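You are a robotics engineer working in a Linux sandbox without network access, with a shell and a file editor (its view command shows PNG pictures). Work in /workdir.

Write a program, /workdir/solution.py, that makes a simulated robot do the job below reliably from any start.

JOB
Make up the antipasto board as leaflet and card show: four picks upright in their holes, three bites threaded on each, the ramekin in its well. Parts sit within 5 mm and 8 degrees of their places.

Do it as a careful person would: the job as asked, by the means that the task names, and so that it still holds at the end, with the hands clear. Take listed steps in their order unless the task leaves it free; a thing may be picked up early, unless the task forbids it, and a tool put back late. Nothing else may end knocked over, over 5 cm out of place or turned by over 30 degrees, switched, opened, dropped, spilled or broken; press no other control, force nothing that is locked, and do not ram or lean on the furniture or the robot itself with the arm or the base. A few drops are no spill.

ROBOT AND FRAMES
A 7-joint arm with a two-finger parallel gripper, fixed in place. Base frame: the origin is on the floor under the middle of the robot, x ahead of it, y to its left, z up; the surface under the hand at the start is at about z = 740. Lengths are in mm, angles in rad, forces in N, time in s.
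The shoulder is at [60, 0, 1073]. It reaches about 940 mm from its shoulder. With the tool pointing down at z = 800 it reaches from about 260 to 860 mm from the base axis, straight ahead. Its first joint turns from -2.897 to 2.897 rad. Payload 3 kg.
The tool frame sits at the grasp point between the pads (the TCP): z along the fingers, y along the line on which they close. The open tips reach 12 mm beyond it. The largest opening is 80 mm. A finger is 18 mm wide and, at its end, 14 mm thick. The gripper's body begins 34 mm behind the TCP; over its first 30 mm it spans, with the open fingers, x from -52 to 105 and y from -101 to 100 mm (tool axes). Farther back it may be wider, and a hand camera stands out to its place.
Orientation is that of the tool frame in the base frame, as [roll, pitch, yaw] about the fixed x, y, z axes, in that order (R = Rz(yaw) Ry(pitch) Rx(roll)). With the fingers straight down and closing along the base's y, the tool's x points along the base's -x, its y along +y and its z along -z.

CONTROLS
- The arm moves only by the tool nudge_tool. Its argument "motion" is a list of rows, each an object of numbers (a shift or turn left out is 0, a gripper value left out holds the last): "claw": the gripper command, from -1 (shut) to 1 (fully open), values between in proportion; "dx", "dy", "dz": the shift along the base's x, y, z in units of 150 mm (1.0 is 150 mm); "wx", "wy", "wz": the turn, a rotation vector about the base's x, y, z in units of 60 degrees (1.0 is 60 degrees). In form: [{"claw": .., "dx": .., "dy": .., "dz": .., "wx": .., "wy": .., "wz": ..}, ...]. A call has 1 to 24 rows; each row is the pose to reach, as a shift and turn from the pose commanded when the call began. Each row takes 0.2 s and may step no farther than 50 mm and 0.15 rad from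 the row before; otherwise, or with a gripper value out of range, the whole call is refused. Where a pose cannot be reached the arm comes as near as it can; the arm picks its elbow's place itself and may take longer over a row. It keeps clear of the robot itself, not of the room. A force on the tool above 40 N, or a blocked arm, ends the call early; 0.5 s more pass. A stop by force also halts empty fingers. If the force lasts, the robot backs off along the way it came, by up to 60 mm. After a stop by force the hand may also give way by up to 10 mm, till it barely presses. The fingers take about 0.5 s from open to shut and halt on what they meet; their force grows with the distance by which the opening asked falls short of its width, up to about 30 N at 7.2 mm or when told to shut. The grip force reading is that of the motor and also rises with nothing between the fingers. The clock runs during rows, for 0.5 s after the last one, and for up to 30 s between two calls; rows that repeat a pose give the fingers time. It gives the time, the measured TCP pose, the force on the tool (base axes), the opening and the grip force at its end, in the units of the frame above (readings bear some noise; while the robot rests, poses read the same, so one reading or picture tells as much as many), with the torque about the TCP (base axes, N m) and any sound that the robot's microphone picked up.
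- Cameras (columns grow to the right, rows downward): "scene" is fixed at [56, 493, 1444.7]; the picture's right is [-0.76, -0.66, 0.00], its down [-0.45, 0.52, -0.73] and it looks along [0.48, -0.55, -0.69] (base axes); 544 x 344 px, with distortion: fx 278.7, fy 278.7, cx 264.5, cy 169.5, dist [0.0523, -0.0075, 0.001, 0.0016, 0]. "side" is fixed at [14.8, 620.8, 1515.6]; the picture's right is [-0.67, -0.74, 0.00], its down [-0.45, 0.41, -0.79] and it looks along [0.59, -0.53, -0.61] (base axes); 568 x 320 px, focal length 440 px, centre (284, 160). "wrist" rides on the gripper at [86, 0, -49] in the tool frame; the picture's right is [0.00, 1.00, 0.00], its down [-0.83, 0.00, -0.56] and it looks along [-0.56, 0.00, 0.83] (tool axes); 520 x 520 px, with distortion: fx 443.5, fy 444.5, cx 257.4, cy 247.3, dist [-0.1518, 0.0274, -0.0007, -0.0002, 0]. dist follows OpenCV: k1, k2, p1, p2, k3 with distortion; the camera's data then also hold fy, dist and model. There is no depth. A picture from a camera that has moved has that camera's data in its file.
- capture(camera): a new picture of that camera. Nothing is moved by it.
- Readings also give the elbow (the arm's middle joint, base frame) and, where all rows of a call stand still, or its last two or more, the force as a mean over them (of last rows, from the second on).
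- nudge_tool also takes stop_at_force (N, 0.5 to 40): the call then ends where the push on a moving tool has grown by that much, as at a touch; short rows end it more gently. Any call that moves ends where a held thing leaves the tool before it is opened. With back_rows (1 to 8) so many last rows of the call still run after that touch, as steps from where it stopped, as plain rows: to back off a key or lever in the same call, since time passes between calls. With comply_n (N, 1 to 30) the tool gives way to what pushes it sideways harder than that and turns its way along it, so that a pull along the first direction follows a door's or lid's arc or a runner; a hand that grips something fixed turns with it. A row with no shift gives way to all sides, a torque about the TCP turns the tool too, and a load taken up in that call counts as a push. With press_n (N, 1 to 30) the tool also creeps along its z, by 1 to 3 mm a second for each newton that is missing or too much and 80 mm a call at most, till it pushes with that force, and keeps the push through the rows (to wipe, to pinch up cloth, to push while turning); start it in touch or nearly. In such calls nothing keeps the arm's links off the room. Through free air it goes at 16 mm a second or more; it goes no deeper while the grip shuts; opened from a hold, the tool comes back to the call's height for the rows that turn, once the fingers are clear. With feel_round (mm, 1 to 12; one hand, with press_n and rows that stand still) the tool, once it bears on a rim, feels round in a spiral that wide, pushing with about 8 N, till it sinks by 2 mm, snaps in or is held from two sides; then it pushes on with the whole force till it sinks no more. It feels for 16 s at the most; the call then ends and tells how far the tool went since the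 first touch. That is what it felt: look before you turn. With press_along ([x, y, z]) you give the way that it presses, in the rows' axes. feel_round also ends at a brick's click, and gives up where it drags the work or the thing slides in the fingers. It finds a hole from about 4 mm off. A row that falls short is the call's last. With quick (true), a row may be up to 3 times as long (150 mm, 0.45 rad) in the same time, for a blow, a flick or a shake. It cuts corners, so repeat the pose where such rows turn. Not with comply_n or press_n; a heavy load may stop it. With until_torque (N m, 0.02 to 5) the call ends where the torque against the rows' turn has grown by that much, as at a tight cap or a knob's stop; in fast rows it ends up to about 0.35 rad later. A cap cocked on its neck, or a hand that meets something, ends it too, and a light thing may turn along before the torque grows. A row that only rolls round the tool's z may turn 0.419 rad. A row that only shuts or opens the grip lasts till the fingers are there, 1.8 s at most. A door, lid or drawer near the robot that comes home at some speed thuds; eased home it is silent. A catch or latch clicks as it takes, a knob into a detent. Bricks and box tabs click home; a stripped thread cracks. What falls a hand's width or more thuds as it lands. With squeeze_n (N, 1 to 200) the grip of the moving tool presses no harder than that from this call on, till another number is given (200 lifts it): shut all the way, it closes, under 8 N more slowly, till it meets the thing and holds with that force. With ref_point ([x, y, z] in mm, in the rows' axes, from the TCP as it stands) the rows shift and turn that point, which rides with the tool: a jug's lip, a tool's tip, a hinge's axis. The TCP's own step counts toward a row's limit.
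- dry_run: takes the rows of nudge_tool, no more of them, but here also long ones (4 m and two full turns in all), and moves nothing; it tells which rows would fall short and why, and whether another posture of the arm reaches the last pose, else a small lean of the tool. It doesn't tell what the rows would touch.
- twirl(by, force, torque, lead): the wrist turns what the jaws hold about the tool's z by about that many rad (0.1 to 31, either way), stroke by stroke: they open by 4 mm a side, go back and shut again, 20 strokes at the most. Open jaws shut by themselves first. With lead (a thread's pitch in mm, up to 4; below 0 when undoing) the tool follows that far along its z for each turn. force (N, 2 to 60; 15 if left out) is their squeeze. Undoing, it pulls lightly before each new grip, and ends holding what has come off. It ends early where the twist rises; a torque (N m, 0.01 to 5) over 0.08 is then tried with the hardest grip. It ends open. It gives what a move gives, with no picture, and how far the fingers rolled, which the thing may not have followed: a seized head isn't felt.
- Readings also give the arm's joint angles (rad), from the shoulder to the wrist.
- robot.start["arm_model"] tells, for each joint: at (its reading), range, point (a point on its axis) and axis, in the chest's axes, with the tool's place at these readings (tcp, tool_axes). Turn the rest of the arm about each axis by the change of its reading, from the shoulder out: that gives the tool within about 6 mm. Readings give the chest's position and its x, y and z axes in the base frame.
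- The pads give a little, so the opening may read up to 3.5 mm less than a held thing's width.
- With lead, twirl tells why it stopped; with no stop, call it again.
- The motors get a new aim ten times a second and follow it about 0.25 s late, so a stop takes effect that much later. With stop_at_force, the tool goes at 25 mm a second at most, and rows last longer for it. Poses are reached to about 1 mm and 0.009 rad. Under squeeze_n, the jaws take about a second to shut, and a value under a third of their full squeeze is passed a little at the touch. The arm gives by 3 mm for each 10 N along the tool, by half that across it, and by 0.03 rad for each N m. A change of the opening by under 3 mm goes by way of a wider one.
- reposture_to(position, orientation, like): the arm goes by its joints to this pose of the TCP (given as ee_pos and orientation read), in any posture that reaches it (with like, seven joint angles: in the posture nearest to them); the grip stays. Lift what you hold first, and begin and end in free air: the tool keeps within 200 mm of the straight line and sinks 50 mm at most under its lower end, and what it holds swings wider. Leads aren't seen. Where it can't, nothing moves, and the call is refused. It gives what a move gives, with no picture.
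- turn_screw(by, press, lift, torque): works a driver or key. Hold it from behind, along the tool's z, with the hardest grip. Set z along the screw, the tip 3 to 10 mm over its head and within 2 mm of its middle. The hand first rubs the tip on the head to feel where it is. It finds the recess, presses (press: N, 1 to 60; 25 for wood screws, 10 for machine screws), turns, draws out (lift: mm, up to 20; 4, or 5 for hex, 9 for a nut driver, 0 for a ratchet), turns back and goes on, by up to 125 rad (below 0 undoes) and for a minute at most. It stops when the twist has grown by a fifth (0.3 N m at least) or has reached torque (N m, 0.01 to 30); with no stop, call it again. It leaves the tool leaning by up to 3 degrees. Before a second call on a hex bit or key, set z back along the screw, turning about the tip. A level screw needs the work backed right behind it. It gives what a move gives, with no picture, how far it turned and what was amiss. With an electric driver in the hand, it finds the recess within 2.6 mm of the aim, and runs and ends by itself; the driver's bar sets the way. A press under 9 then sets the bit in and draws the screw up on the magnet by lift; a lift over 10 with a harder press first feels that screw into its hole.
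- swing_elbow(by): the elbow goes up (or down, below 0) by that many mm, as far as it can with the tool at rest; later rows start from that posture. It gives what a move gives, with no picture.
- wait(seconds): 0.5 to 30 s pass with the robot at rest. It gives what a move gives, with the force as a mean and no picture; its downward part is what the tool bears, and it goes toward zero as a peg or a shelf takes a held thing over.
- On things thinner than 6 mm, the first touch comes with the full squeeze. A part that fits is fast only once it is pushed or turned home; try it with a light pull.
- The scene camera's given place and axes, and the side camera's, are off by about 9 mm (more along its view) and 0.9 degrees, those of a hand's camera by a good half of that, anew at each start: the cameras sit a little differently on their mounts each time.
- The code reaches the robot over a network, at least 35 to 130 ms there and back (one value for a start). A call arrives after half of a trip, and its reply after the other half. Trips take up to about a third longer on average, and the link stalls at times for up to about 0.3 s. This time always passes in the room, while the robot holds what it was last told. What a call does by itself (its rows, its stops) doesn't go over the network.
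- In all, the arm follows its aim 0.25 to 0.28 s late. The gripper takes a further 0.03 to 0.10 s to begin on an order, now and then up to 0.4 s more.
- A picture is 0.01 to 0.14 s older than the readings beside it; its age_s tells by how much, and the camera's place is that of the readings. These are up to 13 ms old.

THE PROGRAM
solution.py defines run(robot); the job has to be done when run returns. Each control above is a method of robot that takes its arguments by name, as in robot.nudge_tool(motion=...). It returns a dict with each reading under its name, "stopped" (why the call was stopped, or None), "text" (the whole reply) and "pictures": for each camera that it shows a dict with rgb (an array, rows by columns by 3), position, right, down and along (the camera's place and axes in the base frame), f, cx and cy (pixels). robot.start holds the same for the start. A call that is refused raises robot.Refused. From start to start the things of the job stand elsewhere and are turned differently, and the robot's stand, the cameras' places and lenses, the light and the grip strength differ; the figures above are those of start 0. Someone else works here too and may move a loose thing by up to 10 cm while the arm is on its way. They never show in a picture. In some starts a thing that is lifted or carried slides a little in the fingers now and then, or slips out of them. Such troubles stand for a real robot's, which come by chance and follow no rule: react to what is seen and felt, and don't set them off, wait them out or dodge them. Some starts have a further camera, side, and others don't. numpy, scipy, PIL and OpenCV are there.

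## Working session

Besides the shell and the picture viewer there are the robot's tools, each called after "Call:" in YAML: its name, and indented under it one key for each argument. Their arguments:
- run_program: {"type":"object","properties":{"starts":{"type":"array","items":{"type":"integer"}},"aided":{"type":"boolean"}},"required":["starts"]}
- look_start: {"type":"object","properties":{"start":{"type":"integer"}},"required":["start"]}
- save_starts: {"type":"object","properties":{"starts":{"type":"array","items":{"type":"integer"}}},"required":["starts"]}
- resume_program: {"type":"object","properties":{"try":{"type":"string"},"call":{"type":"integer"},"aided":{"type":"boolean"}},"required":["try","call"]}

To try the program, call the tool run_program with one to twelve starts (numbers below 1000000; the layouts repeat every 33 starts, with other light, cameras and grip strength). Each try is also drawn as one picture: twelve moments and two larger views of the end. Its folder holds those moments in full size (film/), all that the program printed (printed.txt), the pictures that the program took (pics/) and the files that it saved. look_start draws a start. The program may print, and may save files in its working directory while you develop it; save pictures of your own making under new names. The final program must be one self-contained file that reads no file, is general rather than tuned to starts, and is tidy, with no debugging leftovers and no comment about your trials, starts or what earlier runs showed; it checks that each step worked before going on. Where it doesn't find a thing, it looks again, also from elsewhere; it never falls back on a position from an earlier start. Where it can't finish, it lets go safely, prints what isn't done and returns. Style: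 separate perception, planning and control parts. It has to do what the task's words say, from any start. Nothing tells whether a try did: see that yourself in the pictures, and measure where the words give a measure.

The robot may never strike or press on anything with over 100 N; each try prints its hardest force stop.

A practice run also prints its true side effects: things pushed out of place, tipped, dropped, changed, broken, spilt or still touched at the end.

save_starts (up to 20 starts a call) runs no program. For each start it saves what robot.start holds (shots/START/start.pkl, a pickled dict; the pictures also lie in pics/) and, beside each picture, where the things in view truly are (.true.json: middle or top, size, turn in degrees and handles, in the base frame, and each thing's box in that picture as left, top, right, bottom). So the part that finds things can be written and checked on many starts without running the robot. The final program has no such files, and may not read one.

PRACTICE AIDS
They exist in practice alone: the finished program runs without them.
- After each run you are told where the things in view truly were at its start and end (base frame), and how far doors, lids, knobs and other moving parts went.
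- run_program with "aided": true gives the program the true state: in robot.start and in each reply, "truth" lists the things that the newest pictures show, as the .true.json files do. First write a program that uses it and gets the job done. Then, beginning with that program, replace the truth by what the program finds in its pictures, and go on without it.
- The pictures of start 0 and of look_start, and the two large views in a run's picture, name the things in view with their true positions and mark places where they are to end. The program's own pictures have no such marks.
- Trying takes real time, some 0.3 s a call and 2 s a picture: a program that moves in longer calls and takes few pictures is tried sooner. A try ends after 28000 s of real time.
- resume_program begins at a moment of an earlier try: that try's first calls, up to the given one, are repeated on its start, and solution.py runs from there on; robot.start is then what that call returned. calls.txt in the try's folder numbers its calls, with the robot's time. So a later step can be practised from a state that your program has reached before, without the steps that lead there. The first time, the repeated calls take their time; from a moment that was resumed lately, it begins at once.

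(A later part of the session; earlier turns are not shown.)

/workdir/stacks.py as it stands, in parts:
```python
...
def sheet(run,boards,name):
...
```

```bash
cd /workdir && cat src/p4_job.py
```

```text
# ======================================================================================
# The job
# ======================================================================================

class Job:
    """Surveys the table, then fills the leaflet's places step by step and checks each."""

    SETBACKS_PER_STEP = 14

    def __init__(self, robot):
        self.arm, self.world = Arm(robot), World()
        self.camera = Camera(robot.start["pictures"]["wrist"], self.arm.pose)
        self.planner = Planner(Kinematics(robot.start), self.camera, self.world)
        self.load = None        # kind of the thing in the fingers and its pose in the tool frame
        self.grasp = None       # how it was taken
        self.bearings = []      # directions in which the table lies
        self.searches = 0

    def run(self):
        for attempts_left in (2, 1, 0):
            try:
                self.survey()
                break
            except Setback:
                if not attempts_left:
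                    raise
        for step in self.world.steps:
            self.fill(step)

    # ---- moving and looking

    @property
    def twist(self):
        return polar(self.arm.aim)[3]

    def go(self, goal):
        corners = self.planner.route(self.arm.aim, goal, self.arm.span, self.load)
        if corners is None:
            raise Setback("found no free route")
        self.arm.move(corners, *((30.0, 0.11) if self.load else ()))

    def view(self):
        return View(self.camera, self.arm.picture(), self.arm.pose, self.arm.opening)

    def look_at(self, target, distance, unlike=(), twist=None, tilt=0.0):
        """A view of a point from about a distance, and from another side than the views in `unlike`."""
        twist = np.clip(self.twist, -1.2, 0.8) if twist is None else twist
        lowest = TABLE_Z + 160 + self.load[1][2, 3] + self.load[0].height / 2 if self.load else 0.0
        pose = self.planner.view(target, distance, twist, self.arm.span, unlike, tilt, lowest)
        if pose is None:
            raise Setback("found no place to look from")
        self.go(pose)
        return self.view()

    def add_view(self, views, target, distance, tilt=0.0):
        """The views and one more from another side, or from where the hand is if there is no way there."""
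        try:
            return views + [self.look_at(target, distance, views, tilt=tilt)]
        except Setback:
            return views + [self.view()]

    def overview(self, bearing, near=False):
        """A view from high up toward one bearing: of the whole table's depth, or of its near part."""
        pose = from_polar((430, bearing, 1090, 0, 0, -0.5, 0) if near else (400, bearing, 1130, 0, 0, -0.05, 0))
        if self.world.board is None:
            self.arm.move([pose])
        else:
            self.go(pose)
        view = self.view()
        self.arm.straighten_elbow()
        return view

    # ---- getting to know the table

    def sweep(self):
        """Overviews to both sides for as long as the table goes on."""
        first = float(np.clip(polar(self.arm.aim)[1], -0.9, 1.2))
        views = {first: self.overview(first)}
        for side in (-1, 1) if first < 0.2 else (1, -1):
            bearing = first
            while abs(bearing + 0.48 * side - 0.2) < 1.75:
                ahead = [(*(SHOULDER + r * np.array([np.cos(bearing + side * a), np.sin(bearing + side * a)])), TABLE_Z)
                         for r in np.arange(480, 720, 15) for a in (0.3, 0.34, 0.38)]
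                if not table_goes_on(views[bearing], np.array(ahead)):
                    break
                bearing += 0.48 * side
                views[bearing] = self.overview(bearing)
        self.bearings = sorted(views)
        return list(views.values())

    def survey(self):
        """Finds the furniture, calibrates the camera on the board and lists the loose things."""
        world = self.world
        self.arm.asked_opening = Arm.FULL_OPENING
        views = self.sweep()
        board = find_board(views)
        if board is None:
            views += [self.overview(bearing + 0.24, near=True) for bearing in self.bearings[:-1]]
            board = find_board(views)
        if board is None:
            raise Setback("the board is nowhere to be seen")
        world.board, world.table = board, find_table(views)
        self.map_table(views)
        self.calibrate(views)
        self.map_table(views)

    def map_table(self, views):
        world = self.world
        world.panels, world.prep = find_panels(views, world.board), find_slab(views, PREP_BODY, PREP_SIZE)
        world.things = []
        for view in views:
            update_things(world, view)

    def calibrate(self, overviews):
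        """Views the board from four sides and fits the camera's mount to them."""
        views = []
        for twist, distance, along in ((0.0, 290, 0), (1.3, 210, -50), (-1.2, 210, 50), (-2.5, 250, 0)):
            target = transform(self.world.board, np.array([[along, 0, 0]]))[0]
            views.append(self.look_at(target, distance, views, twist))
        mount = self.camera.mount
        for board in (self.world.board, self.world.board @ yawed(np.pi)):
            pose = calibrate(views, overviews, board)
            if pose is not None:
                self.world.board, self.camera.slack = pose, 1.5
                return
            self.camera.mount = mount
        raise Setback("the board's holes do not fit their model")

    def search(self):
        """Looks over the whole table again, each time from other places."""
        self.searches += 1
        offset, near = (0.0, 0.24, -0.12, 0.12)[self.searches // 2 % 4], self.searches % 2 == 1
        for bearing in sorted(self.bearings, reverse=polar(self.arm.aim)[1] > np.mean(self.bearings)):
            view = self.overview(np.clip(bearing + offset, self.bearings[0], self.bearings[-1]), near)
            update_things(self.world, view)

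    def look_behind(self):
        """Looks behind the board and the stand, where the overviews do not reach."""
        for spot in self.planner.blind_spots():
            with suppress(Setback):
                update_things(self.world, self.look_at(spot, 280))

    def relocate_board(self):
        """Finds the board again after it has been moved."""
        world = self.world
        bearing = polar(world.board @ FINGERS_DOWN)[1]
        self.rise_clear(1000)
        views = [self.overview(bearing + offset) for offset in (-0.2, 0.2)]
        pose = find_slab(views, BOARD_BODY, BOARD_SIZE)
        if pose is None:
            raise Setback("the board is nowhere to be seen")
        known, world.board = world.board, pose if pose[:3, 0] @ world.board[:3, 0] > 0 else pose @ yawed(np.pi)
        for twist in (0.6, -0.6):
            views.append(self.look_at(world.board[:3, 3], 300, views[2:], twist))
        pose = fit(views, board_patches(world), world.board, level_spread(5, 0.03), (10, 5, 3, 2)).pose
        moved = norm(transform(pose, BOARD_BODY.points) - transform(known, BOARD_BODY.points)).max() > 2.5
        world.board = pose if moved else known

    # ---- one step of the leaflet

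    def fill(self, step):
        """Fills the places of one step, trying again after each setback."""
        for _ in range(len(step) + self.SETBACKS_PER_STEP):
            slot = None
            try:
                self.free_hand()
                slot, thing = self.next_part(step)
                if self.pick_up(thing, slot):
                    self.put_in(slot)
            except Setback as setback:
                print(f"{slot.label if slot else 'next part'}: {setback}")
                self.arm.forget_aim()
            if all(slot.filled for slot in step):
                return
        raise DeadEnd("too many setbacks in one step")

    def next_part(self, step):
        """An empty place of the step and a loose thing for it, from a new search if need be."""
        for looks, look in enumerate((self.search, self.look_behind, self.search, None)):
            choices = [(slot, thing) for slot, thing in product(step, self.world.things)
                       if not slot.filled and thing.kind is slot.kind]
            slot, thing = min(choices, default=(None, None), key=lambda choice: self.turn_of(choice[1]))
            if thing and (thing.failures < 3 or looks):
                thing.failures += 1
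                return slot, thing
            if look:
                look()
        raise Setback("cannot find it on the table")

    def turn_of(self, thing):
        """Untried things come first, and of those one that has fallen on the board, where it is in the way."""
        return thing.failures, not self.world.is_over_board(thing.position), thing.missed

    # ---- taking a thing

    def examine(self, thing):
        """Looks at a thing from two sides. Gives it, or the one of its kind that is now nearest, with the views."""
        views = []
        for _ in range(5):
            middle = (thing.middle + thing.position) / 2
            view = self.look_at(middle, 300 if thing.missed else viewing_distance(thing.kind), views)
            was_missed = thing.missed
            update_things(self.world, view)
            seen = [t for t in self.world.things
                    if t.kind is thing.kind and not t.missed and norm(t.position - thing.position) < 160]
            if seen and (thing.missed or was_missed):
                thing, views = min(seen, key=lambda t: norm(t.position - thing.position)), []
            elif thing.missed > 1:
                break
            else:
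                views.append(view)
                if len(views) > 1 and not thing.missed:
                    return thing, views[-2:]
        raise Setback(f"the {thing.kind.name} is not where it was")

    def locate(self, thing, views):
        """Measures how a thing lies. One that is not upright is harder to make out, so it gets more views."""
        result = measure(views, thing)
        if tilt_of(result.pose) > 0.1:
            if result.share > 0.5:
                thing.pose = result.pose
            for _ in range(2):
                views = self.add_view(views, thing.position, viewing_distance(thing.kind))
            result = measure(views, thing)
        if result.share < 0.35:
            raise Setback(f"could not make out how the {thing.kind.name} lies")
        thing.pose = result.pose
        self.world.things = [t for t in self.world.things if not thing.is_same(t)] + [thing]

    def pick_up(self, thing, slot):
        """Measures a thing, takes it and lifts it. Tells whether the grasp suits its place too."""
        arm, kind = self.arm, thing.kind
        arm.asked_opening = jaw_opening(kind)
        thing, views = self.examine(thing)
        self.locate(thing, views)
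        self.mind_posture()
        arm.straighten_elbow()
        fitting = self.planner.grasp(thing, slot, self.twist)
        grasp = fitting or self.planner.makeshift_grasp(thing, self.twist)
        if grasp is None:
            raise Setback(f"found no grasp for the {kind.name}")
        self.reach_round(thing, grasp)
        arm.set_fingers(0, squeeze_n=squeeze_for(thing))
        if not (self.holds(kind) if fitting else arm.grips_something()):
            raise Setback(f"the fingers shut to {arm.opening:.1f} mm, which is not a {kind.name}")
        self.world.things.remove(thing)
        if stands_in_socket(kind, thing.pose):
            self.world.sockets.append(thing.middle)
        self.load, self.grasp = (kind, grasp.held), grasp
        if fitting:
            self.check_load(self.view(), (0.6, 0.2, 0.004))
        arm.rise(LIFT, 12.0)
        return fitting is not None

    def reach_round(self, thing, grasp):
        """Lowers the open fingers round a thing, after a last look that it is still there."""
        arm, kind = self.arm, thing.kind
        arm.asked_opening = grasp.opening
        self.go(shifted(grasp.tool, LAST_LOOK * UP))
        if not self.planner.is_hidden(thing, grasp.tool[None])[0]:
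            check = fit_outline(self.view(), kind, grasp.thing)
            shift = (check.pose - grasp.thing)[:3, 3]
            if check.share < (0.55 if thing.failures < 2 else 0.25) or norm(shift) > 4:
                raise Setback(f"the {kind.name} does not lie as it was measured")
            grasp.tool, grasp.thing = shifted(grasp.tool, shift / 2), shifted(grasp.thing, shift / 2)
        thing.tried.append(grasp.tool)
        arm.move([shifted(grasp.tool, 36 * UP)])
        if arm.lower(grasp.tool[2, 3], 4.0, 4.0) > 3.0:
            raise Setback(f"the fingers met something beside the {kind.name}")
        grasp.tool = arm.pose

    def holds(self, kind):
        return max(Arm.EMPTY_OPENING, 0.95 * kind.width - 4) < self.arm.opening < kind.width + 2

    def check_load(self, view, spread):
        """Makes sure that the thing is still held and measures how it sits in the fingers."""
        kind, held = self.load
        if not self.holds(kind):
            raise Setback(f"the {kind.name} slipped out of the fingers")
        result = measure_held(view, kind, held, spread)
        if result.share > 0.3:
            self.load = (kind, inverse(view.tool) @ result.pose)

    # ---- putting a thing in its place

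    def put_in(self, slot):
        """Carries the held thing over its place, works it in, lets go and checks it."""
        arm, kind, slipped = self.arm, slot.kind, False
        try:
            goal = self.hover(slot)
            if kind in BITES:
                self.thread(slot, goal)
            else:
                self.insert(kind, goal)
        except Setback:
            if norm((arm.pose @ self.load[1] - self.world.board @ slot.pose)[:2, 3]) > 30 or arm.grips_something():
                raise
            slipped = True      # right over its place, so it may have fallen in
        arm.set_fingers(jaw_opening(kind))
        self.load, slot.filled = None, True
        self.rise_clear(self.world.board[2, 3] + PICK_TIP + 45)
        self.check_place(slot, 2 if slipped else 1)

    def check_place(self, slot, times):
        """Makes sure that a thing shows in its place so many times, in up to four views from different sides."""
        place, views = self.world.board @ slot.pose, [self.view()]
        for looks_left in (3, 2, 1, 0):
            if sum(sits_in_place(view, slot.kind, place) for view in views) >= times:
                return
            if looks_left:
                views = self.add_view(views, place[:3, 3], 230, -0.2)
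        slot.filled = False
        self.note_fallen(slot.kind, place)
        if slot.kind in BITES:
            self.check_pick(slot, views)
        raise Setback("it did not end in its place")

    def check_pick(self, slot, views):
        """Measures how the pick of a bite leans in its hole, as it may after a touch."""
        slot.lean = measure_tip(views, self.world.board, slot)
        if slot.lean is None:
            for other in self.world.stack_of(slot):
                other.filled = False
            raise DeadEnd(f"the pick for the {slot.kind.name} has come out of its hole")

    def tool_for(self, goal, height=0.0):
        """Tool pose that holds the load at a height over a goal."""
        return shifted(goal, height * UP) @ inverse(self.load[1])

    def hover(self, slot):
        """Brings the load over its place and looks at it and the board. Gives the pose to let go of it in."""
        for relocated in (False, True):
            seat, cost = self.planner.placing(slot, self.load[1])
            if cost >= UNUSABLE:
                raise Setback(f"cannot reach the place with the {slot.kind.name} held like this")
            goal = seat @ self.load[1]
            self.go(self.planner.over_the_tips(seat, *self.load))
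            view = self.view()
            self.check_load(view, (0.3, 2.5, 0.008))
            if relocated or board_is_still_there(view, self.world):
                return goal
            self.relocate_board()

    def insert(self, kind, goal):
        """Lowers a pick or the ramekin into its hole, trying round about where it meets the rim."""
        arm = self.arm
        depth = self.world.board[2, 3] - (goal[2, 3] - kind.height / 2)
        for offset in [0, 0, *search_ring(1.0), *search_ring(2.0), *search_ring(3.2)]:
            aim = shifted(goal, offset)
            arm.move([self.tool_for(aim, depth + 6)], 25.0)
            seat = self.tool_for(aim)[2, 3]
            left = arm.lower(seat - 2, 4.0, 1.5) - 2
            if 2 < left < depth - 0.7:
                left = arm.lower(seat - 2, 9.0, 1.5) - 2
            if not self.holds(kind):
                raise Setback(f"the {kind.name} slipped out of the fingers")
            if left < depth - 10:
                return
            if left > depth - 0.7:      # it stands on the board, which tells how far it hangs down
                self.load = (kind, inverse(arm.aim) @ shifted(arm.aim @ self.load[1], (depth - left) * UP))
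            arm.rise(depth + 6, 8.0)
            self.check_load(self.view(), (0.3, 2.5, 0.01))
        raise Setback(f"the {kind.name} would not go in")

    def thread(self, slot, goal):
        """Lowers a bite gently over the tip of its pick, and measures both anew where it meets the tip.

        Once the tip is in the bore the hand does not go back, for a bite that binds would draw the pick out.
        """
        arm, kind = self.arm, slot.kind
        mouth = self.world.board[2, 3] + PICK_TIP - (goal[2, 3] - kind.height / 2)
        for offset in [0, 0, *search_ring(2.0)[:4]]:
            aim = shifted(goal, slot.lean + offset)
            arm.move([self.tool_for(aim, mouth + 5)], 25.0)
            seat = self.tool_for(aim)[2, 3]
            if arm.lower(seat + mouth - 9, 2.5, 1.0) < 1.5:
                if norm(slot.lean) > 1.5:
                    arm.move([shifted(arm.aim, -slot.lean)], 2.0)       # stands the pick upright again
                arm.lower(seat, 4.0, 2.5)
                if not self.holds(kind):
                    raise Setback(f"the {kind.name} slipped out of the fingers")
                return
            over, views = self.planner.over_the_tips(arm.aim, *self.load), []
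            arm.move([over], 10.0)
            for _ in range(2):
                views = self.add_view(views, (self.world.board @ slot.pose)[:3, 3], 230, -0.2)
            self.check_pick(slot, views)
            self.go(over)
            self.check_load(self.view(), (0.5, 2.5, 0.3))
            if norm(turn_between(self.grasp.held, self.load[1])) > 0.2:
                raise Setback(f"the {kind.name} has turned in the fingers")
        raise Setback(f"the {kind.name} would not go on its pick")

    # ---- getting out of trouble

    def rise_clear(self, z):
        if self.arm.aim[2, 3] < z - 3:
            self.arm.rise(z - self.arm.aim[2, 3])

    def free_hand(self):
        """Leaves the hand empty and over everything on the table."""
        arm = self.arm
        if self.load and not arm.grips_something():
            self.note_fallen(self.load[0], arm.aim)
            self.load = None
        elif not self.load and arm.asked_opening == 0:
            arm.set_fingers(arm.opening + 13)
        try:
            if self.load:
                self.set_down()
        finally:
            self.mind_posture()
        self.rise_clear(TABLE_Z + 180)

    def note_fallen(self, kind, pose):
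        """Notes that a thing is to be looked for on the table under a pose."""
        self.world.things.append(Thing(kind, make_pose((*pose[:2, 3], TABLE_Z + kind.height / 2)), missed=1))

    def mind_posture(self):
        """Brings a contorted arm back into the posture that the planner counts on, high over the table."""
        if not self.arm.is_contorted:
            return
        rest = from_polar((530, polar(self.arm.aim)[1], TABLE_Z + 360, 0, 0, 0, 0))
        with suppress(Setback):
            self.rise_clear(TABLE_Z + 260)
        with suppress(Setback):
            self.go(rest)
        self.arm.reposture(rest, self.planner.kinematics.joints_for(rest[None])[0][0])

    def set_down(self):
        """Puts the held thing down on a free spot, or else back where it came from, as it does a standing pick."""
        arm, (kind, held) = self.arm, self.load
        if self.world.is_over_board((arm.aim @ held)[:3, 3]):
            self.rise_clear(self.planner.over_the_tips(arm.aim, kind, held)[2, 3])
        spot = None if stands_in_socket(kind, self.grasp.thing) else self.planner.parking(kind, self.grasp)
        if spot is None or self.planner.route(arm.aim, shifted(spot, 30 * UP), arm.span, self.load) is None:
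            spot = self.grasp.thing @ inverse(held)
        self.go(shifted(spot, 30 * UP))
        arm.lower(spot[2, 3] - 1, 3.0, 2.0)
        arm.set_fingers(self.grasp.opening)
        self.world.things.append(Thing(kind, arm.pose @ held))
        self.load = None

    def finish(self):
        """Takes the hand well away from the board and says what is done."""
        for _ in range(3):
            try:
                self.free_hand()
                self.rise_clear(TABLE_Z + 260)
                break
            except Setback as setback:
                print(f"clearing the hand: {setback}")
                self.arm.forget_aim()
        missing = [slot.label for slot in self.world.slots if not slot.filled]
        print("Not done: " + ", ".join(missing) if missing else "The board is made up.")


def run(robot):
    job = Job(robot)
    try:
        job.run()
    except Exception as error:      # whatever went wrong, the hand must still let go and get clear
        print(f"Giving up: {error}")
    job.finish()
```

```bash
cd /workdir && cp solution.py v/final_b.py && cp -r src src_040 && awk 'length>120' solution.py | wc -l && grep -n "open(\|pickle\|truth\|np.load\|imwrite" solution.py; python3 -m pyflakes solution.py 2>&1 | head
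```

```text
0
python3.13: No module named pyflakes
```

Call:
run_program:
  starts: [124,125,126,127,128,129,130,131,132,133,134,135]

```text
start 124: the program ran to its end; ended at 770 s after 388 calls; force stops 0; side effects: none; picture: runs/040_start124/film.png
truly, at the start (base frame, mm): antipasto board middle [698.0, 150.0, 756.0], turned 85.0 degrees; cocktail pick middle [599.0, 489.0, 812.0], turned -101.0 degrees; cocktail pick middle [591.0, 450.0, 812.0], turned -101.0 degrees; cocktail pick middle [584.0, 411.0, 812.0], turned -101.0 degrees; cocktail pick middle [576.0, 371.0, 812.0], turned -101.0 degrees; olive ramekin middle [717.0, 388.0, 757.0], turned -66.0 degrees; mozzarella ball middle [438.0, -97.0, 752.0], turned 92.0 degrees; cherry tomato middle [632.0, -358.0, 752.0], turned -140.0 degrees; green olive middle [724.0, -321.0, 752.0], turned -165.0 degrees; salami chunk middle [518.0, -105.0, 748.0], turned -153.0 degrees; cheese cube middle [662.0, -277.0, 760.0], turned 29.0 degrees; green olive middle [818.0, -128.0, 752.0], turned -175.0 degrees; mozzarella ball middle [515.0, -13.0, 752.0], turned 166.0 degrees; cherry tomato middle [849.0, -290.0, 752.0], turned -118.0 degrees; green olive middle [757.0, -161.0, 762.0], turned 88.0 degrees; salami chunk middle [817.0, -62.0, 748.0], turned 56.0 degrees
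truly, at the end (base frame, mm): antipasto board middle [698.0, 150.0, 756.0], turned 85.0 degrees; cocktail pick middle [703.0, 199.0, 816.0], turned 123.0 degrees; cocktail pick middle [697.0, 141.0, 816.0], turned 177.0 degrees; cocktail pick middle [692.0, 83.0, 816.0], turned 150.0 degrees; cocktail pick middle [686.0, 26.0, 816.0], turned -128.0 degrees; olive ramekin middle [710.0, 266.0, 771.0], turned 152.0 degrees; mozzarella ball middle [686.0, 26.0, 798.0], turned -108.0 degrees; cherry tomato middle [687.0, 25.0, 823.0], turned -41.0 degrees; green olive middle [685.0, 25.0, 847.0], turned 158.0 degrees; salami chunk middle [692.0, 83.0, 794.0], turned -144.0 degrees; cheese cube middle [691.0, 83.0, 812.0], turned 84.0 degrees; green olive middle [697.0, 141.0, 847.0], turned 150.0 degrees; mozzarella ball middle [697.0, 141.0, 798.0], turned 145.0 degrees; cherry tomato middle [697.0, 141.0, 823.0], turned 87.0 degrees; green olive middle [692.0, 83.0, 834.0], turned 173.0 degrees; salami chunk middle [702.0, 199.0, 794.0], turned 69.0 degrees
salami on pick 4: the arm was stopped on its way (stopped in row 12: the held thing left the tool; the commanded pose is now the measured one)
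The board is made up.

start 125: the program ran to its end; ended at 782 s after 380 calls; force stops 0; side effects: none; picture: runs/040_start125/film.png
truly, at the start (base frame, mm): antipasto board middle [552.0, 166.0, 756.0], turned 175.0 degrees; cocktail pick middle [502.0, 461.0, 812.0], turned -100.0 degrees; cocktail pick middle [495.0, 421.0, 812.0], turned -100.0 degrees; cocktail pick middle [488.0, 382.0, 812.0], turned -100.0 degrees; cocktail pick middle [482.0, 343.0, 812.0], turned -100.0 degrees; olive ramekin middle [682.0, 411.0, 757.0], turned 88.0 degrees; mozzarella ball middle [421.0, -58.0, 752.0], turned 158.0 degrees; cherry tomato middle [761.0, -197.0, 752.0], turned -59.0 degrees; green olive middle [659.0, -20.0, 752.0], turned -47.0 degrees; salami chunk middle [561.0, 52.0, 748.0], turned 10.0 degrees; cheese cube middle [366.0, -85.0, 750.0], turned 18.0 degrees; green olive middle [595.0, 3.0, 752.0], turned 129.0 degrees; mozzarella ball middle [774.0, -271.0, 752.0], turned -129.0 degrees; cherry tomato middle [707.0, -384.0, 752.0], turned -119.0 degrees; green olive middle [667.0, 24.0, 752.0], turned -84.0 degrees; salami chunk middle [514.0, -269.0, 753.0], turned 47.0 degrees
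truly, at the end (base frame, mm): antipasto board middle [552.0, 166.0, 756.0], turned 175.0 degrees; cocktail pick middle [503.0, 170.0, 816.0], turned 140.0 degrees; cocktail pick middle [561.0, 165.0, 816.0], turned 161.0 degrees; cocktail pick middle [676.0, 155.0, 816.0], turned 54.0 degrees; cocktail pick middle [619.0, 160.0, 816.0], turned -55.0 degrees; olive ramekin middle [437.0, 175.0, 771.0], turned 34.0 degrees; mozzarella ball middle [676.0, 155.0, 798.0], turned -43.0 degrees; cherry tomato middle [676.0, 155.0, 823.0], turned -63.0 degrees; green olive middle [560.0, 165.0, 847.0], turned -82.0 degrees; salami chunk middle [619.0, 161.0, 794.0], turned -39.0 degrees; cheese cube middle [503.0, 169.0, 812.0], turned 85.0 degrees; green olive middle [618.0, 161.0, 834.0], turned 80.0 degrees; mozzarella ball middle [560.0, 165.0, 798.0], turned -118.0 degrees; cherry tomato middle [560.0, 164.0, 823.0], turned 25.0 degrees; green olive middle [503.0, 170.0, 834.0], turned -179.0 degrees; salami chunk middle [502.0, 169.0, 794.0], turned 145.0 degrees
The board is made up.

start 126: the program ran to its end; ended at 725 s after 363 calls; force stops 0; side effects: none; picture: runs/040_start126/film.png
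truly, at the start (base frame, mm): antipasto board middle [382.0, 367.0, 756.0], turned 97.0 degrees; cocktail pick middle [232.0, 741.0, 812.0], turned -21.0 degrees; cocktail pick middle [270.0, 727.0, 812.0], turned -21.0 degrees; cocktail pick middle [307.0, 713.0, 812.0], turned -21.0 degrees; cocktail pick middle [344.0, 699.0, 812.0], turned -21.0 degrees; olive ramekin middle [175.0, 586.0, 757.0], turned 131.0 degrees; mozzarella ball middle [610.0, 396.0, 752.0], turned -29.0 degrees; cherry tomato middle [622.0, 217.0, 762.0], turned 133.0 degrees; green olive middle [627.0, 87.0, 752.0], turned 36.0 degrees; salami chunk middle [870.0, 138.0, 748.0], turned -122.0 degrees; cheese cube middle [786.0, 126.0, 750.0], turned -143.0 degrees; green olive middle [801.0, 357.0, 752.0], turned -37.0 degrees; mozzarella ball middle [472.0, 543.0, 752.0], turned -69.0 degrees; cherry tomato middle [586.0, 112.0, 752.0], turned -85.0 degrees; green olive middle [853.0, 309.0, 752.0], turned 162.0 degrees; salami chunk middle [677.0, 52.0, 748.0], turned -128.0 degrees
truly, at the end (base frame, mm): antipasto board middle [382.0, 367.0, 756.0], turned 97.0 degrees; cocktail pick middle [383.0, 358.0, 816.0], turned 29.0 degrees; cocktail pick middle [376.0, 416.0, 816.0], turned -111.0 degrees; cocktail pick middle [398.0, 243.0, 816.0], turned -165.0 degrees; cocktail pick middle [390.0, 301.0, 816.0], turned -137.0 degrees; olive ramekin middle [368.0, 481.0, 771.0], turned 176.0 degrees; mozzarella ball middle [397.0, 242.0, 798.0], turned 68.0 degrees; cherry tomato middle [383.0, 358.0, 823.0], turned 110.0 degrees; green olive middle [397.0, 243.0, 847.0], turned -3.0 degrees; salami chunk middle [376.0, 416.0, 794.0], turned 20.0 degrees; cheese cube middle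 [390.0, 300.0, 812.0], turned 97.0 degrees; green olive middle [383.0, 358.0, 847.0], turned 46.0 degrees; mozzarella ball middle [383.0, 358.0, 798.0], turned -122.0 degrees; cherry tomato middle [397.0, 243.0, 823.0], turned -78.0 degrees; green olive middle [376.0, 416.0, 834.0], turned -86.0 degrees; salami chunk middle [390.0, 300.0, 794.0], turned 180.0 degrees
The board is made up.

start 127: the program ran to its end; ended at 830 s after 399 calls; force stops 0; side effects: none; picture: runs/040_start127/film.png
truly, at the start (base frame, mm): antipasto board middle [548.0, 101.0, 756.0], turned 38.0 degrees; cocktail pick middle [638.0, 426.0, 812.0], turned -115.0 degrees; cocktail pick middle [621.0, 390.0, 812.0], turned -115.0 degrees; cocktail pick middle [604.0, 354.0, 812.0], turned -115.0 degrees; cocktail pick middle [587.0, 317.0, 812.0], turned -115.0 degrees; olive ramekin middle [680.0, 512.0, 757.0], turned -104.0 degrees; mozzarella ball middle [656.0, -155.0, 762.0], turned -155.0 degrees; cherry tomato middle [713.0, -176.0, 762.0], turned 119.0 degrees; green olive middle [770.0, -264.0, 752.0], turned -124.0 degrees; salami chunk middle [425.0, -99.0, 748.0], turned -172.0 degrees; cheese cube middle [508.0, -121.0, 750.0], turned -180.0 degrees; green olive middle [644.0, -214.0, 762.0], turned 102.0 degrees; mozzarella ball middle [860.0, -92.0, 752.0], turned 50.0 degrees; cherry tomato middle [607.0, -297.0, 762.0], turned 36.0 degrees; green olive middle [538.0, -313.0, 762.0], turned 146.0 degrees; salami chunk middle [683.0, -301.0, 758.0], turned 69.0 degrees
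truly, at the end (base frame, mm): antipasto board middle [548.0, 101.0, 756.0], turned 38.0 degrees; cocktail pick middle [587.0, 131.0, 816.0], turned -57.0 degrees; cocktail pick middle [541.0, 95.0, 816.0], turned -56.0 degrees; olive ramekin middle [639.0, 171.0, 771.0], turned 67.0 degrees; mozzarella ball middle [450.0, 23.0, 798.0], turned -71.0 degrees; cherry tomato middle [541.0, 94.0, 823.0], turned 37.0 degrees; green olive middle [587.0, 131.0, 834.0], turned -130.0 degrees; salami chunk middle [495.0, 59.0, 794.0], turned 136.0 degrees; cheese cube middle [586.0, 131.0, 812.0], turned -51.0 degrees; green olive middle [495.0, 59.0, 834.0], turned 50.0 degrees; mozzarella ball middle [541.0, 96.0, 798.0], turned -107.0 degrees; cherry tomato middle [450.0, 23.0, 823.0], turned 149.0 degrees; green olive middle [451.0, 23.0, 847.0], turned 110.0 degrees; salami chunk middle [587.0, 131.0, 794.0], turned 32.0 degrees; cheese cube middle [495.0, 58.0, 812.0], turned 38.0 degrees; green olive middle [541.0, 94.0, 847.0], turned -70.0 degrees
The board is made up.

start 128: the program ran to its end; ended at 752 s after 369 calls; force stops 0; side effects: none; picture: runs/040_start128/film.png
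truly, at the start (base frame, mm): antipasto board middle [559.0, 268.0, 756.0], turned 167.0 degrees; cocktail pick middle [582.0, 541.0, 812.0], turned -116.0 degrees; cocktail pick middle [565.0, 505.0, 812.0], turned -116.0 degrees; cocktail pick middle [547.0, 469.0, 812.0], turned -116.0 degrees; cocktail pick middle [530.0, 433.0, 812.0], turned -116.0 degrees; olive ramekin middle [753.0, 498.0, 757.0], turned 67.0 degrees; mozzarella ball middle [631.0, 58.0, 752.0], turned 8.0 degrees; cherry tomato middle [417.0, -35.0, 752.0], turned -51.0 degrees; green olive middle [603.0, 124.0, 752.0], turned 163.0 degrees; salami chunk middle [433.0, 64.0, 748.0], turned 137.0 degrees; cheese cube middle [680.0, -319.0, 750.0], turned 86.0 degrees; green olive middle [749.0, -71.0, 752.0], turned -129.0 degrees; mozzarella ball middle [393.0, -201.0, 752.0], turned -94.0 degrees; cherry tomato middle [488.0, -215.0, 752.0], turned -91.0 degrees; green olive middle [586.0, -269.0, 752.0], turned -139.0 degrees; salami chunk middle [763.0, -141.0, 748.0], turned 61.0 degrees
truly, at the end (base frame, mm): antipasto board middle [559.0, 268.0, 756.0], turned 167.0 degrees; cocktail pick middle [511.0, 279.0, 816.0], turned 146.0 degrees; cocktail pick middle [567.0, 266.0, 816.0], turned -122.0 degrees; cocktail pick middle [624.0, 253.0, 816.0], turned -122.0 degrees; cocktail pick middle [681.0, 240.0, 816.0], turned 59.0 degrees; olive ramekin middle [447.0, 295.0, 771.0], turned -9.0 degrees; mozzarella ball middle [681.0, 240.0, 798.0], turned -51.0 degrees; cherry tomato middle [681.0, 241.0, 823.0], turned 116.0 degrees; green olive middle [681.0, 239.0, 847.0], turned 45.0 degrees; salami chunk middle [624.0, 253.0, 794.0], turned -56.0 degrees; cheese cube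 middle [511.0, 279.0, 812.0], turned -104.0 degrees; green olive middle [567.0, 266.0, 847.0], turned -127.0 degrees; mozzarella ball middle [567.0, 266.0, 798.0], turned -107.0 degrees; cherry tomato middle [568.0, 266.0, 823.0], turned -59.0 degrees; green olive middle [510.0, 279.0, 834.0], turned -152.0 degrees; salami chunk middle [510.0, 279.0, 794.0], turned 107.0 degrees
The board is made up.

start 129: the program ran to its end; ended at 877 s after 406 calls; force stops 0; side effects: none; picture: runs/040_start129/film.png
truly, at the start (base frame, mm): antipasto board middle [467.0, 277.0, 756.0], turned 141.0 degrees; cocktail pick middle [617.0, 604.0, 812.0], turned -91.0 degrees; cocktail pick middle [616.0, 564.0, 812.0], turned -91.0 degrees; cocktail pick middle [615.0, 524.0, 812.0], turned -91.0 degrees; cocktail pick middle [614.0, 484.0, 812.0], turned -91.0 degrees; olive ramekin middle [735.0, 418.0, 757.0], turned 19.0 degrees; mozzarella ball middle [746.0, -253.0, 752.0], turned 89.0 degrees; cherry tomato middle [731.0, 128.0, 752.0], turned -107.0 degrees; green olive middle [627.0, -137.0, 762.0], turned 118.0 degrees; salami chunk middle [625.0, -291.0, 748.0], turned -21.0 degrees; cheese cube middle [760.0, -32.0, 750.0], turned 46.0 degrees; green olive middle [581.0, -138.0, 762.0], turned 102.0 degrees; mozzarella ball middle [478.0, -150.0, 752.0], turned 176.0 degrees; cherry tomato middle [757.0, 60.0, 752.0], turned 115.0 degrees; green olive middle [508.0, 43.0, 750.0], turned -89.0 degrees; salami chunk middle [708.0, -66.0, 758.0], turned 46.0 degrees
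truly, at the end (base frame, mm): antipasto board middle [467.0, 277.0, 756.0], turned 141.0 degrees; cocktail pick middle [429.0, 308.0, 816.0], turned 117.0 degrees; cocktail pick middle [474.0, 271.0, 816.0], turned 177.0 degrees; cocktail pick middle [564.0, 198.0, 816.0], turned -135.0 degrees; cocktail pick middle [519.0, 235.0, 816.0], turned 175.0 degrees; olive ramekin middle [378.0, 350.0, 771.0], turned -28.0 degrees; mozzarella ball middle [474.0, 271.0, 798.0], turned 64.0 degrees; cherry tomato middle [564.0, 198.0, 823.0], turned -42.0 degrees; green olive middle [429.0, 307.0, 834.0], turned 94.0 degrees; salami chunk middle [429.0, 308.0, 794.0], turned -29.0 degrees; cheese cube middle [430.0, 308.0, 812.0], turned 50.0 degrees; green olive middle [474.0, 271.0, 847.0], turned -162.0 degrees; mozzarella ball middle [564.0, 197.0, 798.0], turned -163.0 degrees; cherry tomato middle [474.0, 271.0, 823.0], turned 167.0 degrees; green olive middle [519.0, 234.0, 834.0], turned -178.0 degrees; salami chunk middle [519.0, 235.0, 794.0], turned -19.0 degrees
cheese on pick 4: the arm was stopped on its way (stopped in row 24: the held thing left the tool; the commanded pose is now the measured one)
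The board is made up.

start 130: the program ran to its end; ended at 755 s after 375 calls; force stops 0; side effects: none; picture: runs/040_start130/film.png
truly, at the start (base frame, mm): antipasto board middle [480.0, 203.0, 756.0], turned 5.0 degrees; cocktail pick middle [608.0, 539.0, 812.0], turned -98.0 degrees; cocktail pick middle [603.0, 499.0, 812.0], turned -98.0 degrees; cocktail pick middle [597.0, 460.0, 812.0], turned -98.0 degrees; cocktail pick middle [592.0, 420.0, 812.0], turned -98.0 degrees; olive ramekin middle [480.0, 440.0, 757.0], turned -19.0 degrees; mozzarella ball middle [683.0, -237.0, 762.0], turned 136.0 degrees; cherry tomato middle [509.0, 12.0, 752.0], turned 99.0 degrees; green olive middle [766.0, -190.0, 752.0], turned -153.0 degrees; salami chunk middle [722.0, 20.0, 748.0], turned 122.0 degrees; cheese cube middle [633.0, 61.0, 750.0], turned 111.0 degrees; green olive middle [543.0, -346.0, 752.0], turned -82.0 degrees; mozzarella ball middle [441.0, -14.0, 752.0], turned 4.0 degrees; cherry tomato middle [452.0, -129.0, 752.0], turned -77.0 degrees; green olive middle [662.0, 7.0, 752.0], turned -24.0 degrees; salami chunk middle [710.0, -376.0, 748.0], turned 144.0 degrees
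truly, at the end (base frame, mm): antipasto board middle [480.0, 203.0, 756.0], turned 5.0 degrees; cocktail pick middle [529.0, 206.0, 816.0], turned 162.0 degrees; cocktail pick middle [471.0, 201.0, 816.0], turned -45.0 degrees; cocktail pick middle [355.0, 192.0, 816.0], turned -126.0 degrees; cocktail pick middle [413.0, 197.0, 816.0], turned 175.0 degrees; olive ramekin middle [596.0, 211.0, 771.0], turned -112.0 degrees; mozzarella ball middle [471.0, 202.0, 798.0], turned 51.0 degrees; cherry tomato middle [471.0, 202.0, 823.0], turned 103.0 degrees; green olive middle [529.0, 206.0, 834.0], turned -89.0 degrees; salami chunk middle [413.0, 196.0, 794.0], turned -144.0 degrees; cheese cube middle [413.0, 197.0, 812.0], turned 95.0 degrees; green olive middle [471.0, 202.0, 847.0], turned -107.0 degrees; mozzarella ball middle [355.0, 192.0, 798.0], turned 55.0 degrees; cherry tomato middle [356.0, 192.0, 823.0], turned -43.0 degrees; green olive middle [356.0, 192.0, 847.0], turned -18.0 degrees; salami chunk middle [529.0, 206.0, 794.0], turned 119.0 degrees
The board is made up.

start 131: the program ran to its end; ended at 784 s after 380 calls; force stops 0; side effects: none; picture: runs/040_start131/film.png
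truly, at the start (base frame, mm): antipasto board middle [593.0, 100.0, 756.0], turned -90.0 degrees; cocktail pick middle [599.0, 454.0, 812.0], turned -91.0 degrees; cocktail pick middle [598.0, 414.0, 812.0], turned -91.0 degrees; cocktail pick middle [598.0, 374.0, 812.0], turned -91.0 degrees; cocktail pick middle [598.0, 334.0, 812.0], turned -91.0 degrees; olive ramekin middle [676.0, 414.0, 757.0], turned -60.0 degrees; mozzarella ball middle [719.0, -419.0, 752.0], turned 111.0 degrees; cherry tomato middle [851.0, -126.0, 752.0], turned -109.0 degrees; green olive middle [672.0, -386.0, 752.0], turned -150.0 degrees; salami chunk middle [450.0, -186.0, 748.0], turned -113.0 degrees; cheese cube middle [401.0, -252.0, 750.0], turned -139.0 degrees; green olive middle [575.0, -369.0, 752.0], turned -29.0 degrees; mozzarella ball middle [743.0, -116.0, 752.0], turned 7.0 degrees; cherry tomato middle [452.0, -238.0, 752.0], turned 99.0 degrees; green olive middle [698.0, -335.0, 762.0], turned 168.0 degrees; salami chunk middle [449.0, -4.0, 748.0], turned -64.0 degrees
truly, at the end (base frame, mm): antipasto board middle [593.0, 100.0, 756.0], turned -90.0 degrees; cocktail pick middle [593.0, 51.0, 816.0], turned -65.0 degrees; cocktail pick middle [593.0, 225.0, 816.0], turned -111.0 degrees; cocktail pick middle [593.0, 109.0, 816.0], turned 170.0 degrees; cocktail pick middle [593.0, 167.0, 816.0], turned -177.0 degrees; olive ramekin middle [594.0, -15.0, 771.0], turned 102.0 degrees; mozzarella ball middle [593.0, 109.0, 798.0], turned 171.0 degrees; cherry tomato middle [593.0, 109.0, 823.0], turned 41.0 degrees; green olive middle [593.0, 109.0, 847.0], turned 180.0 degrees; salami chunk middle [593.0, 51.0, 794.0], turned -158.0 degrees; cheese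 cube middle [592.0, 167.0, 812.0], turned -90.0 degrees; green olive middle [594.0, 167.0, 834.0], turned -90.0 degrees; mozzarella ball middle [594.0, 225.0, 798.0], turned 127.0 degrees; cherry tomato middle [594.0, 225.0, 823.0], turned 144.0 degrees; green olive middle [593.0, 51.0, 834.0], turned -86.0 degrees; salami chunk middle [593.0, 167.0, 794.0], turned -34.0 degrees
tomato on pick 1: the tomato does not lie as it was measured
The board is made up.

start 132: the program ran to its end; ended at 746 s after 370 calls; force stops 0; side effects: none; picture: runs/040_start132/film.png
truly, at the start (base frame, mm): antipasto board middle [686.0, 152.0, 756.0], turned 99.0 degrees; cocktail pick middle [637.0, 513.0, 812.0], turned -105.0 degrees; cocktail pick middle [627.0, 474.0, 812.0], turned -105.0 degrees; cocktail pick middle [617.0, 436.0, 812.0], turned -105.0 degrees; cocktail pick middle [607.0, 397.0, 812.0], turned -105.0 degrees; olive ramekin middle [790.0, 507.0, 757.0], turned 7.0 degrees; mozzarella ball middle [717.0, -271.0, 762.0], turned -9.0 degrees; cherry tomato middle [721.0, -376.0, 752.0], turned -49.0 degrees; green olive middle [523.0, -177.0, 752.0], turned -41.0 degrees; salami chunk middle [586.0, -206.0, 758.0], turned -76.0 degrees; cheese cube middle [498.0, -110.0, 750.0], turned -133.0 degrees; green olive middle [497.0, 212.0, 752.0], turned -100.0 degrees; mozzarella ball middle [826.0, -227.0, 752.0], turned -163.0 degrees; cherry tomato middle [810.0, -157.0, 752.0], turned 47.0 degrees; green olive middle [555.0, 117.0, 752.0], turned -174.0 degrees; salami chunk middle [638.0, -348.0, 748.0], turned 129.0 degrees
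truly, at the end (base frame, mm): antipasto board middle [686.0, 152.0, 756.0], turned 99.0 degrees; cocktail pick middle [687.0, 143.0, 816.0], turned 148.0 degrees; cocktail pick middle [679.0, 201.0, 816.0], turned -180.0 degrees; cocktail pick middle [697.0, 86.0, 816.0], turned 157.0 degrees; cocktail pick middle [705.0, 28.0, 816.0], turned -128.0 degrees; olive ramekin middle [669.0, 266.0, 771.0], turned -127.0 degrees; mozzarella ball middle [687.0, 144.0, 798.0], turned -29.0 degrees; cherry tomato middle [704.0, 28.0, 823.0], turned -100.0 degrees; green olive middle [705.0, 29.0, 847.0], turned -168.0 degrees; salami chunk middle [697.0, 86.0, 794.0], turned -158.0 degrees; cheese cube middle [696.0, 86.0, 812.0], turned -82.0 degrees; green olive middle [696.0, 86.0, 834.0], turned -92.0 degrees; mozzarella ball middle [706.0, 29.0, 798.0], turned -170.0 degrees; cherry tomato middle [687.0, 144.0, 823.0], turned 25.0 degrees; green olive middle [686.0, 143.0, 847.0], turned -135.0 degrees; salami chunk middle [679.0, 201.0, 794.0], turned -87.0 degrees
The board is made up.

start 133: the program ran to its end; ended at 781 s after 379 calls; force stops 0; side effects: none; picture: runs/040_start133/film.png
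truly, at the start (base frame, mm): antipasto board middle [435.0, 181.0, 756.0], turned -3.0 degrees; cocktail pick middle [530.0, 625.0, 812.0], turned -80.0 degrees; cocktail pick middle [536.0, 586.0, 812.0], turned -80.0 degrees; cocktail pick middle [543.0, 546.0, 812.0], turned -80.0 degrees; cocktail pick middle [550.0, 507.0, 812.0], turned -80.0 degrees; olive ramekin middle [537.0, 316.0, 757.0], turned -141.0 degrees; mozzarella ball middle [705.0, 37.0, 762.0], turned 130.0 degrees; cherry tomato middle [763.0, -133.0, 752.0], turned 177.0 degrees; green olive middle [731.0, 93.0, 752.0], turned -157.0 degrees; salami chunk middle [456.0, 70.0, 748.0], turned 54.0 degrees; cheese cube middle [533.0, -136.0, 760.0], turned 62.0 degrees; green olive middle [658.0, 36.0, 762.0], turned 68.0 degrees; mozzarella ball middle [456.0, -241.0, 752.0], turned 136.0 degrees; cherry tomato middle [615.0, -48.0, 762.0], turned 132.0 degrees; green olive middle [596.0, -279.0, 752.0], turned 124.0 degrees; salami chunk middle [708.0, -250.0, 748.0], turned -93.0 degrees
truly, at the end (base frame, mm): antipasto board middle [435.0, 181.0, 756.0], turned -3.0 degrees; cocktail pick middle [484.0, 179.0, 816.0], turned 153.0 degrees; cocktail pick middle [427.0, 182.0, 816.0], turned -22.0 degrees; cocktail pick middle [368.0, 184.0, 816.0], turned -38.0 degrees; cocktail pick middle [310.0, 187.0, 816.0], turned -42.0 degrees; olive ramekin middle [549.0, 176.0, 771.0], turned 143.0 degrees; mozzarella ball middle [427.0, 182.0, 798.0], turned -157.0 degrees; cherry tomato middle [426.0, 181.0, 823.0], turned -156.0 degrees; green olive middle [484.0, 179.0, 834.0], turned -72.0 degrees; salami chunk middle [368.0, 184.0, 794.0], turned 141.0 degrees; cheese cube middle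 [483.0, 178.0, 812.0], turned -3.0 degrees; green olive middle [368.0, 184.0, 834.0], turned 6.0 degrees; mozzarella ball middle [310.0, 187.0, 798.0], turned -91.0 degrees; cherry tomato middle [310.0, 187.0, 823.0], turned 85.0 degrees; green olive middle [310.0, 187.0, 847.0], turned 136.0 degrees; salami chunk middle [484.0, 178.0, 794.0], turned -126.0 degrees
cheese on pick 2: the cheese does not lie as it was measured
The board is made up.

start 134: the program ran to its end; ended at 729 s after 378 calls; force stops 0; side effects: none; picture: runs/040_start134/film.png
truly, at the start (base frame, mm): antipasto board middle [586.0, 57.0, 756.0], turned -98.0 degrees; cocktail pick middle [526.0, 402.0, 812.0], turned -80.0 degrees; cocktail pick middle [533.0, 362.0, 812.0], turned -80.0 degrees; cocktail pick middle [540.0, 323.0, 812.0], turned -80.0 degrees; cocktail pick middle [546.0, 283.0, 812.0], turned -80.0 degrees; olive ramekin middle [664.0, 382.0, 757.0], turned 27.0 degrees; mozzarella ball middle [721.0, 152.0, 752.0], turned 94.0 degrees; cherry tomato middle [762.0, -428.0, 752.0], turned -25.0 degrees; green olive middle [467.0, -183.0, 752.0], turned -134.0 degrees; salami chunk middle [649.0, -411.0, 748.0], turned 179.0 degrees; cheese cube middle [693.0, -159.0, 760.0], turned 25.0 degrees; green olive middle [778.0, -224.0, 752.0], turned 154.0 degrees; mozzarella ball middle [758.0, -100.0, 752.0], turned -5.0 degrees; cherry tomato middle [663.0, -477.0, 752.0], turned -32.0 degrees; green olive middle [805.0, -270.0, 752.0], turned 14.0 degrees; salami chunk middle [623.0, -243.0, 758.0], turned 108.0 degrees
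truly, at the end (base frame, mm): antipasto board middle [586.0, 57.0, 756.0], turned -98.0 degrees; cocktail pick middle [579.0, 9.0, 816.0], turned 162.0 degrees; cocktail pick middle [587.0, 66.0, 816.0], turned -40.0 degrees; cocktail pick middle [605.0, 181.0, 816.0], turned 158.0 degrees; cocktail pick middle [596.0, 123.0, 816.0], turned -179.0 degrees; olive ramekin middle [570.0, -57.0, 771.0], turned 4.0 degrees; mozzarella ball middle [587.0, 66.0, 798.0], turned -18.0 degrees; cherry tomato middle [588.0, 66.0, 823.0], turned 72.0 degrees; green olive middle [604.0, 181.0, 847.0], turned -67.0 degrees; salami chunk middle [579.0, 9.0, 794.0], turned -69.0 degrees; cheese cube middle [578.0, 9.0, 812.0], turned -8.0 degrees; green olive middle [587.0, 66.0, 847.0], turned -124.0 degrees; mozzarella ball middle [604.0, 181.0, 798.0], turned -14.0 degrees; cherry tomato middle [605.0, 181.0, 823.0], turned 80.0 degrees; green olive middle [579.0, 9.0, 834.0], turned 125.0 degrees; salami chunk middle [595.0, 123.0, 794.0], turned 70.0 degrees
The board is made up.

start 135: the program ran to its end; ended at 745 s after 369 calls; force stops 0; side effects: none; picture: runs/040_start135/film.png
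truly, at the start (base frame, mm): antipasto board middle [491.0, 171.0, 756.0], turned -179.0 degrees; cocktail pick middle [541.0, 496.0, 812.0], turned -94.0 degrees; cocktail pick middle [538.0, 456.0, 812.0], turned -94.0 degrees; cocktail pick middle [535.0, 416.0, 812.0], turned -94.0 degrees; cocktail pick middle [532.0, 376.0, 812.0], turned -94.0 degrees; olive ramekin middle [673.0, 324.0, 757.0], turned 178.0 degrees; mozzarella ball middle [821.0, -182.0, 752.0], turned -24.0 degrees; cherry tomato middle [625.0, 54.0, 752.0], turned 61.0 degrees; green olive middle [471.0, -313.0, 752.0], turned -25.0 degrees; salami chunk middle [423.0, -149.0, 748.0], turned -49.0 degrees; cheese cube middle [813.0, -271.0, 750.0], turned 127.0 degrees; green olive middle [693.0, 66.0, 752.0], turned 83.0 degrees; mozzarella ball middle [600.0, -124.0, 762.0], turned -40.0 degrees; cherry tomato middle [459.0, -13.0, 752.0], turned 168.0 degrees; green olive middle [709.0, 9.0, 752.0], turned -66.0 degrees; salami chunk middle [694.0, -333.0, 748.0], turned -178.0 degrees
truly, at the end (base frame, mm): antipasto board middle [491.0, 171.0, 756.0], turned -179.0 degrees; cocktail pick middle [442.0, 170.0, 816.0], turned 148.0 degrees; cocktail pick middle [500.0, 171.0, 816.0], turned -33.0 degrees; cocktail pick middle [558.0, 172.0, 816.0], turned 155.0 degrees; cocktail pick middle [616.0, 173.0, 816.0], turned -124.0 degrees; olive ramekin middle [377.0, 169.0, 771.0], turned 150.0 degrees; mozzarella ball middle [499.0, 171.0, 798.0], turned 59.0 degrees; cherry tomato middle [500.0, 171.0, 823.0], turned 16.0 degrees; green olive middle [441.0, 170.0, 834.0], turned 96.0 degrees; salami chunk middle [558.0, 172.0, 794.0], turned -47.0 degrees; cheese cube middle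 [442.0, 171.0, 812.0], turned -89.0 degrees; green olive middle [616.0, 173.0, 847.0], turned -52.0 degrees; mozzarella ball middle [616.0, 173.0, 798.0], turned 51.0 degrees; cherry tomato middle [616.0, 172.0, 823.0], turned -26.0 degrees; green olive middle [557.0, 172.0, 834.0], turned -126.0 degrees; salami chunk middle [442.0, 170.0, 794.0], turned 168.0 degrees
The board is made up.
```

```bash
cd /workdir && cat stacks.py && python3 -c "
import stacks
stacks.sheet('040',{124:(698,150,85),125:(552,166,175),126:(382,367,97),127:(548,101,38),128:(559,268,167),129:(467,277,141),130:(480,203,5),131:(593,100,-90),132:(686,152,99),133:(435,181,-3),134:(586,57,-98),135:(491,171,-179)},'v/st.png')"
```

```text
import cv2,numpy as np,glob,json,sys
def sheet(run,boards,name):
    rows=[]
    for s,(bx,by,deg) in boards.items():
        a=np.radians(deg); tiles=[]
        pics=sorted(glob.glob(f'runs/{run}_start{s}/pics/*_wrist.png'))[::-1]
        for u in (-125,-67,-9,49):
            P=np.array([[bx+u*np.cos(a),by+u*np.sin(a),z] for z in (775,825,880)]); best=None
            for age,f in enumerate(pics[:26]):
                j=json.load(open(f[:-3]+'json')); d=P-np.array(j['position'])
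                z=d@j['along']
                if z.min()<40: continue
                x,y=d@j['right']/z,d@j['down']/z; r2=x*x+y*y; k=j['dist']; g=1+k[0]*r2+k[1]*r2*r2
                px=np.stack([j['cx']+j['f']*x*g,j['cy']+j['f']*y*g],1)
                im=cv2.imread(f); H,W=im.shape[:2]
                if r2.max()<0.6 and (px[:2,0]>20).all() and (px[:2,0]<W-20).all() and (px[:2,1]>20).all() and (px[:2,1]<H*0.74).all():
                    ray=d[1]/np.linalg.norm(d[1]); side=np.hypot(ray[0],ray[1])
                    if side>0.3 or best is None:
                        best=(im,px,j['f']/z[1],age,f[-13:-10])
                        if side>0.3: break
            if best is None: tiles.append(np.zeros((190,190,3),np.uint8)); continue
            im,px,sc,age,n=best; h=int(48*sc)
            t=cv2.getRectSubPix(im,(2*h,2*h),tuple(map(float,px[1]))); t=cv2.resize(t,(190,190),interpolation=cv2.INTER_CUBIC)
            t=(255*(t/max(60,np.percentile(t,99.5))).clip(0,1)**0.8).astype(np.uint8)
            cv2.putText(t,f'{s} -{age}',(3,14),0,0.5,(0,255,0),1); tiles.append(t)
        rows.append(np.hstack(tiles+[np.zeros((190,14,3),np.uint8)]))
    if len(rows)%2: rows.append(rows[0]*0)
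    cv2.imwrite(name,np.vstack([np.hstack(rows[i:i+2]) for i in range(0,len(rows),2)]))
if __name__=='__main__':
    sheet('033',{100:(435,181,-3),101:(586,57,-98),102:(491,171,-179),103:(543,223,170),104:(545,75,155),105:(283,508,51),106:(604,158,-96),107:(681,91,-115),108:(364,512,43),109:(569,70,8),110:(574,127,-6),111:(583,-232,142)},'v/st.png')
```

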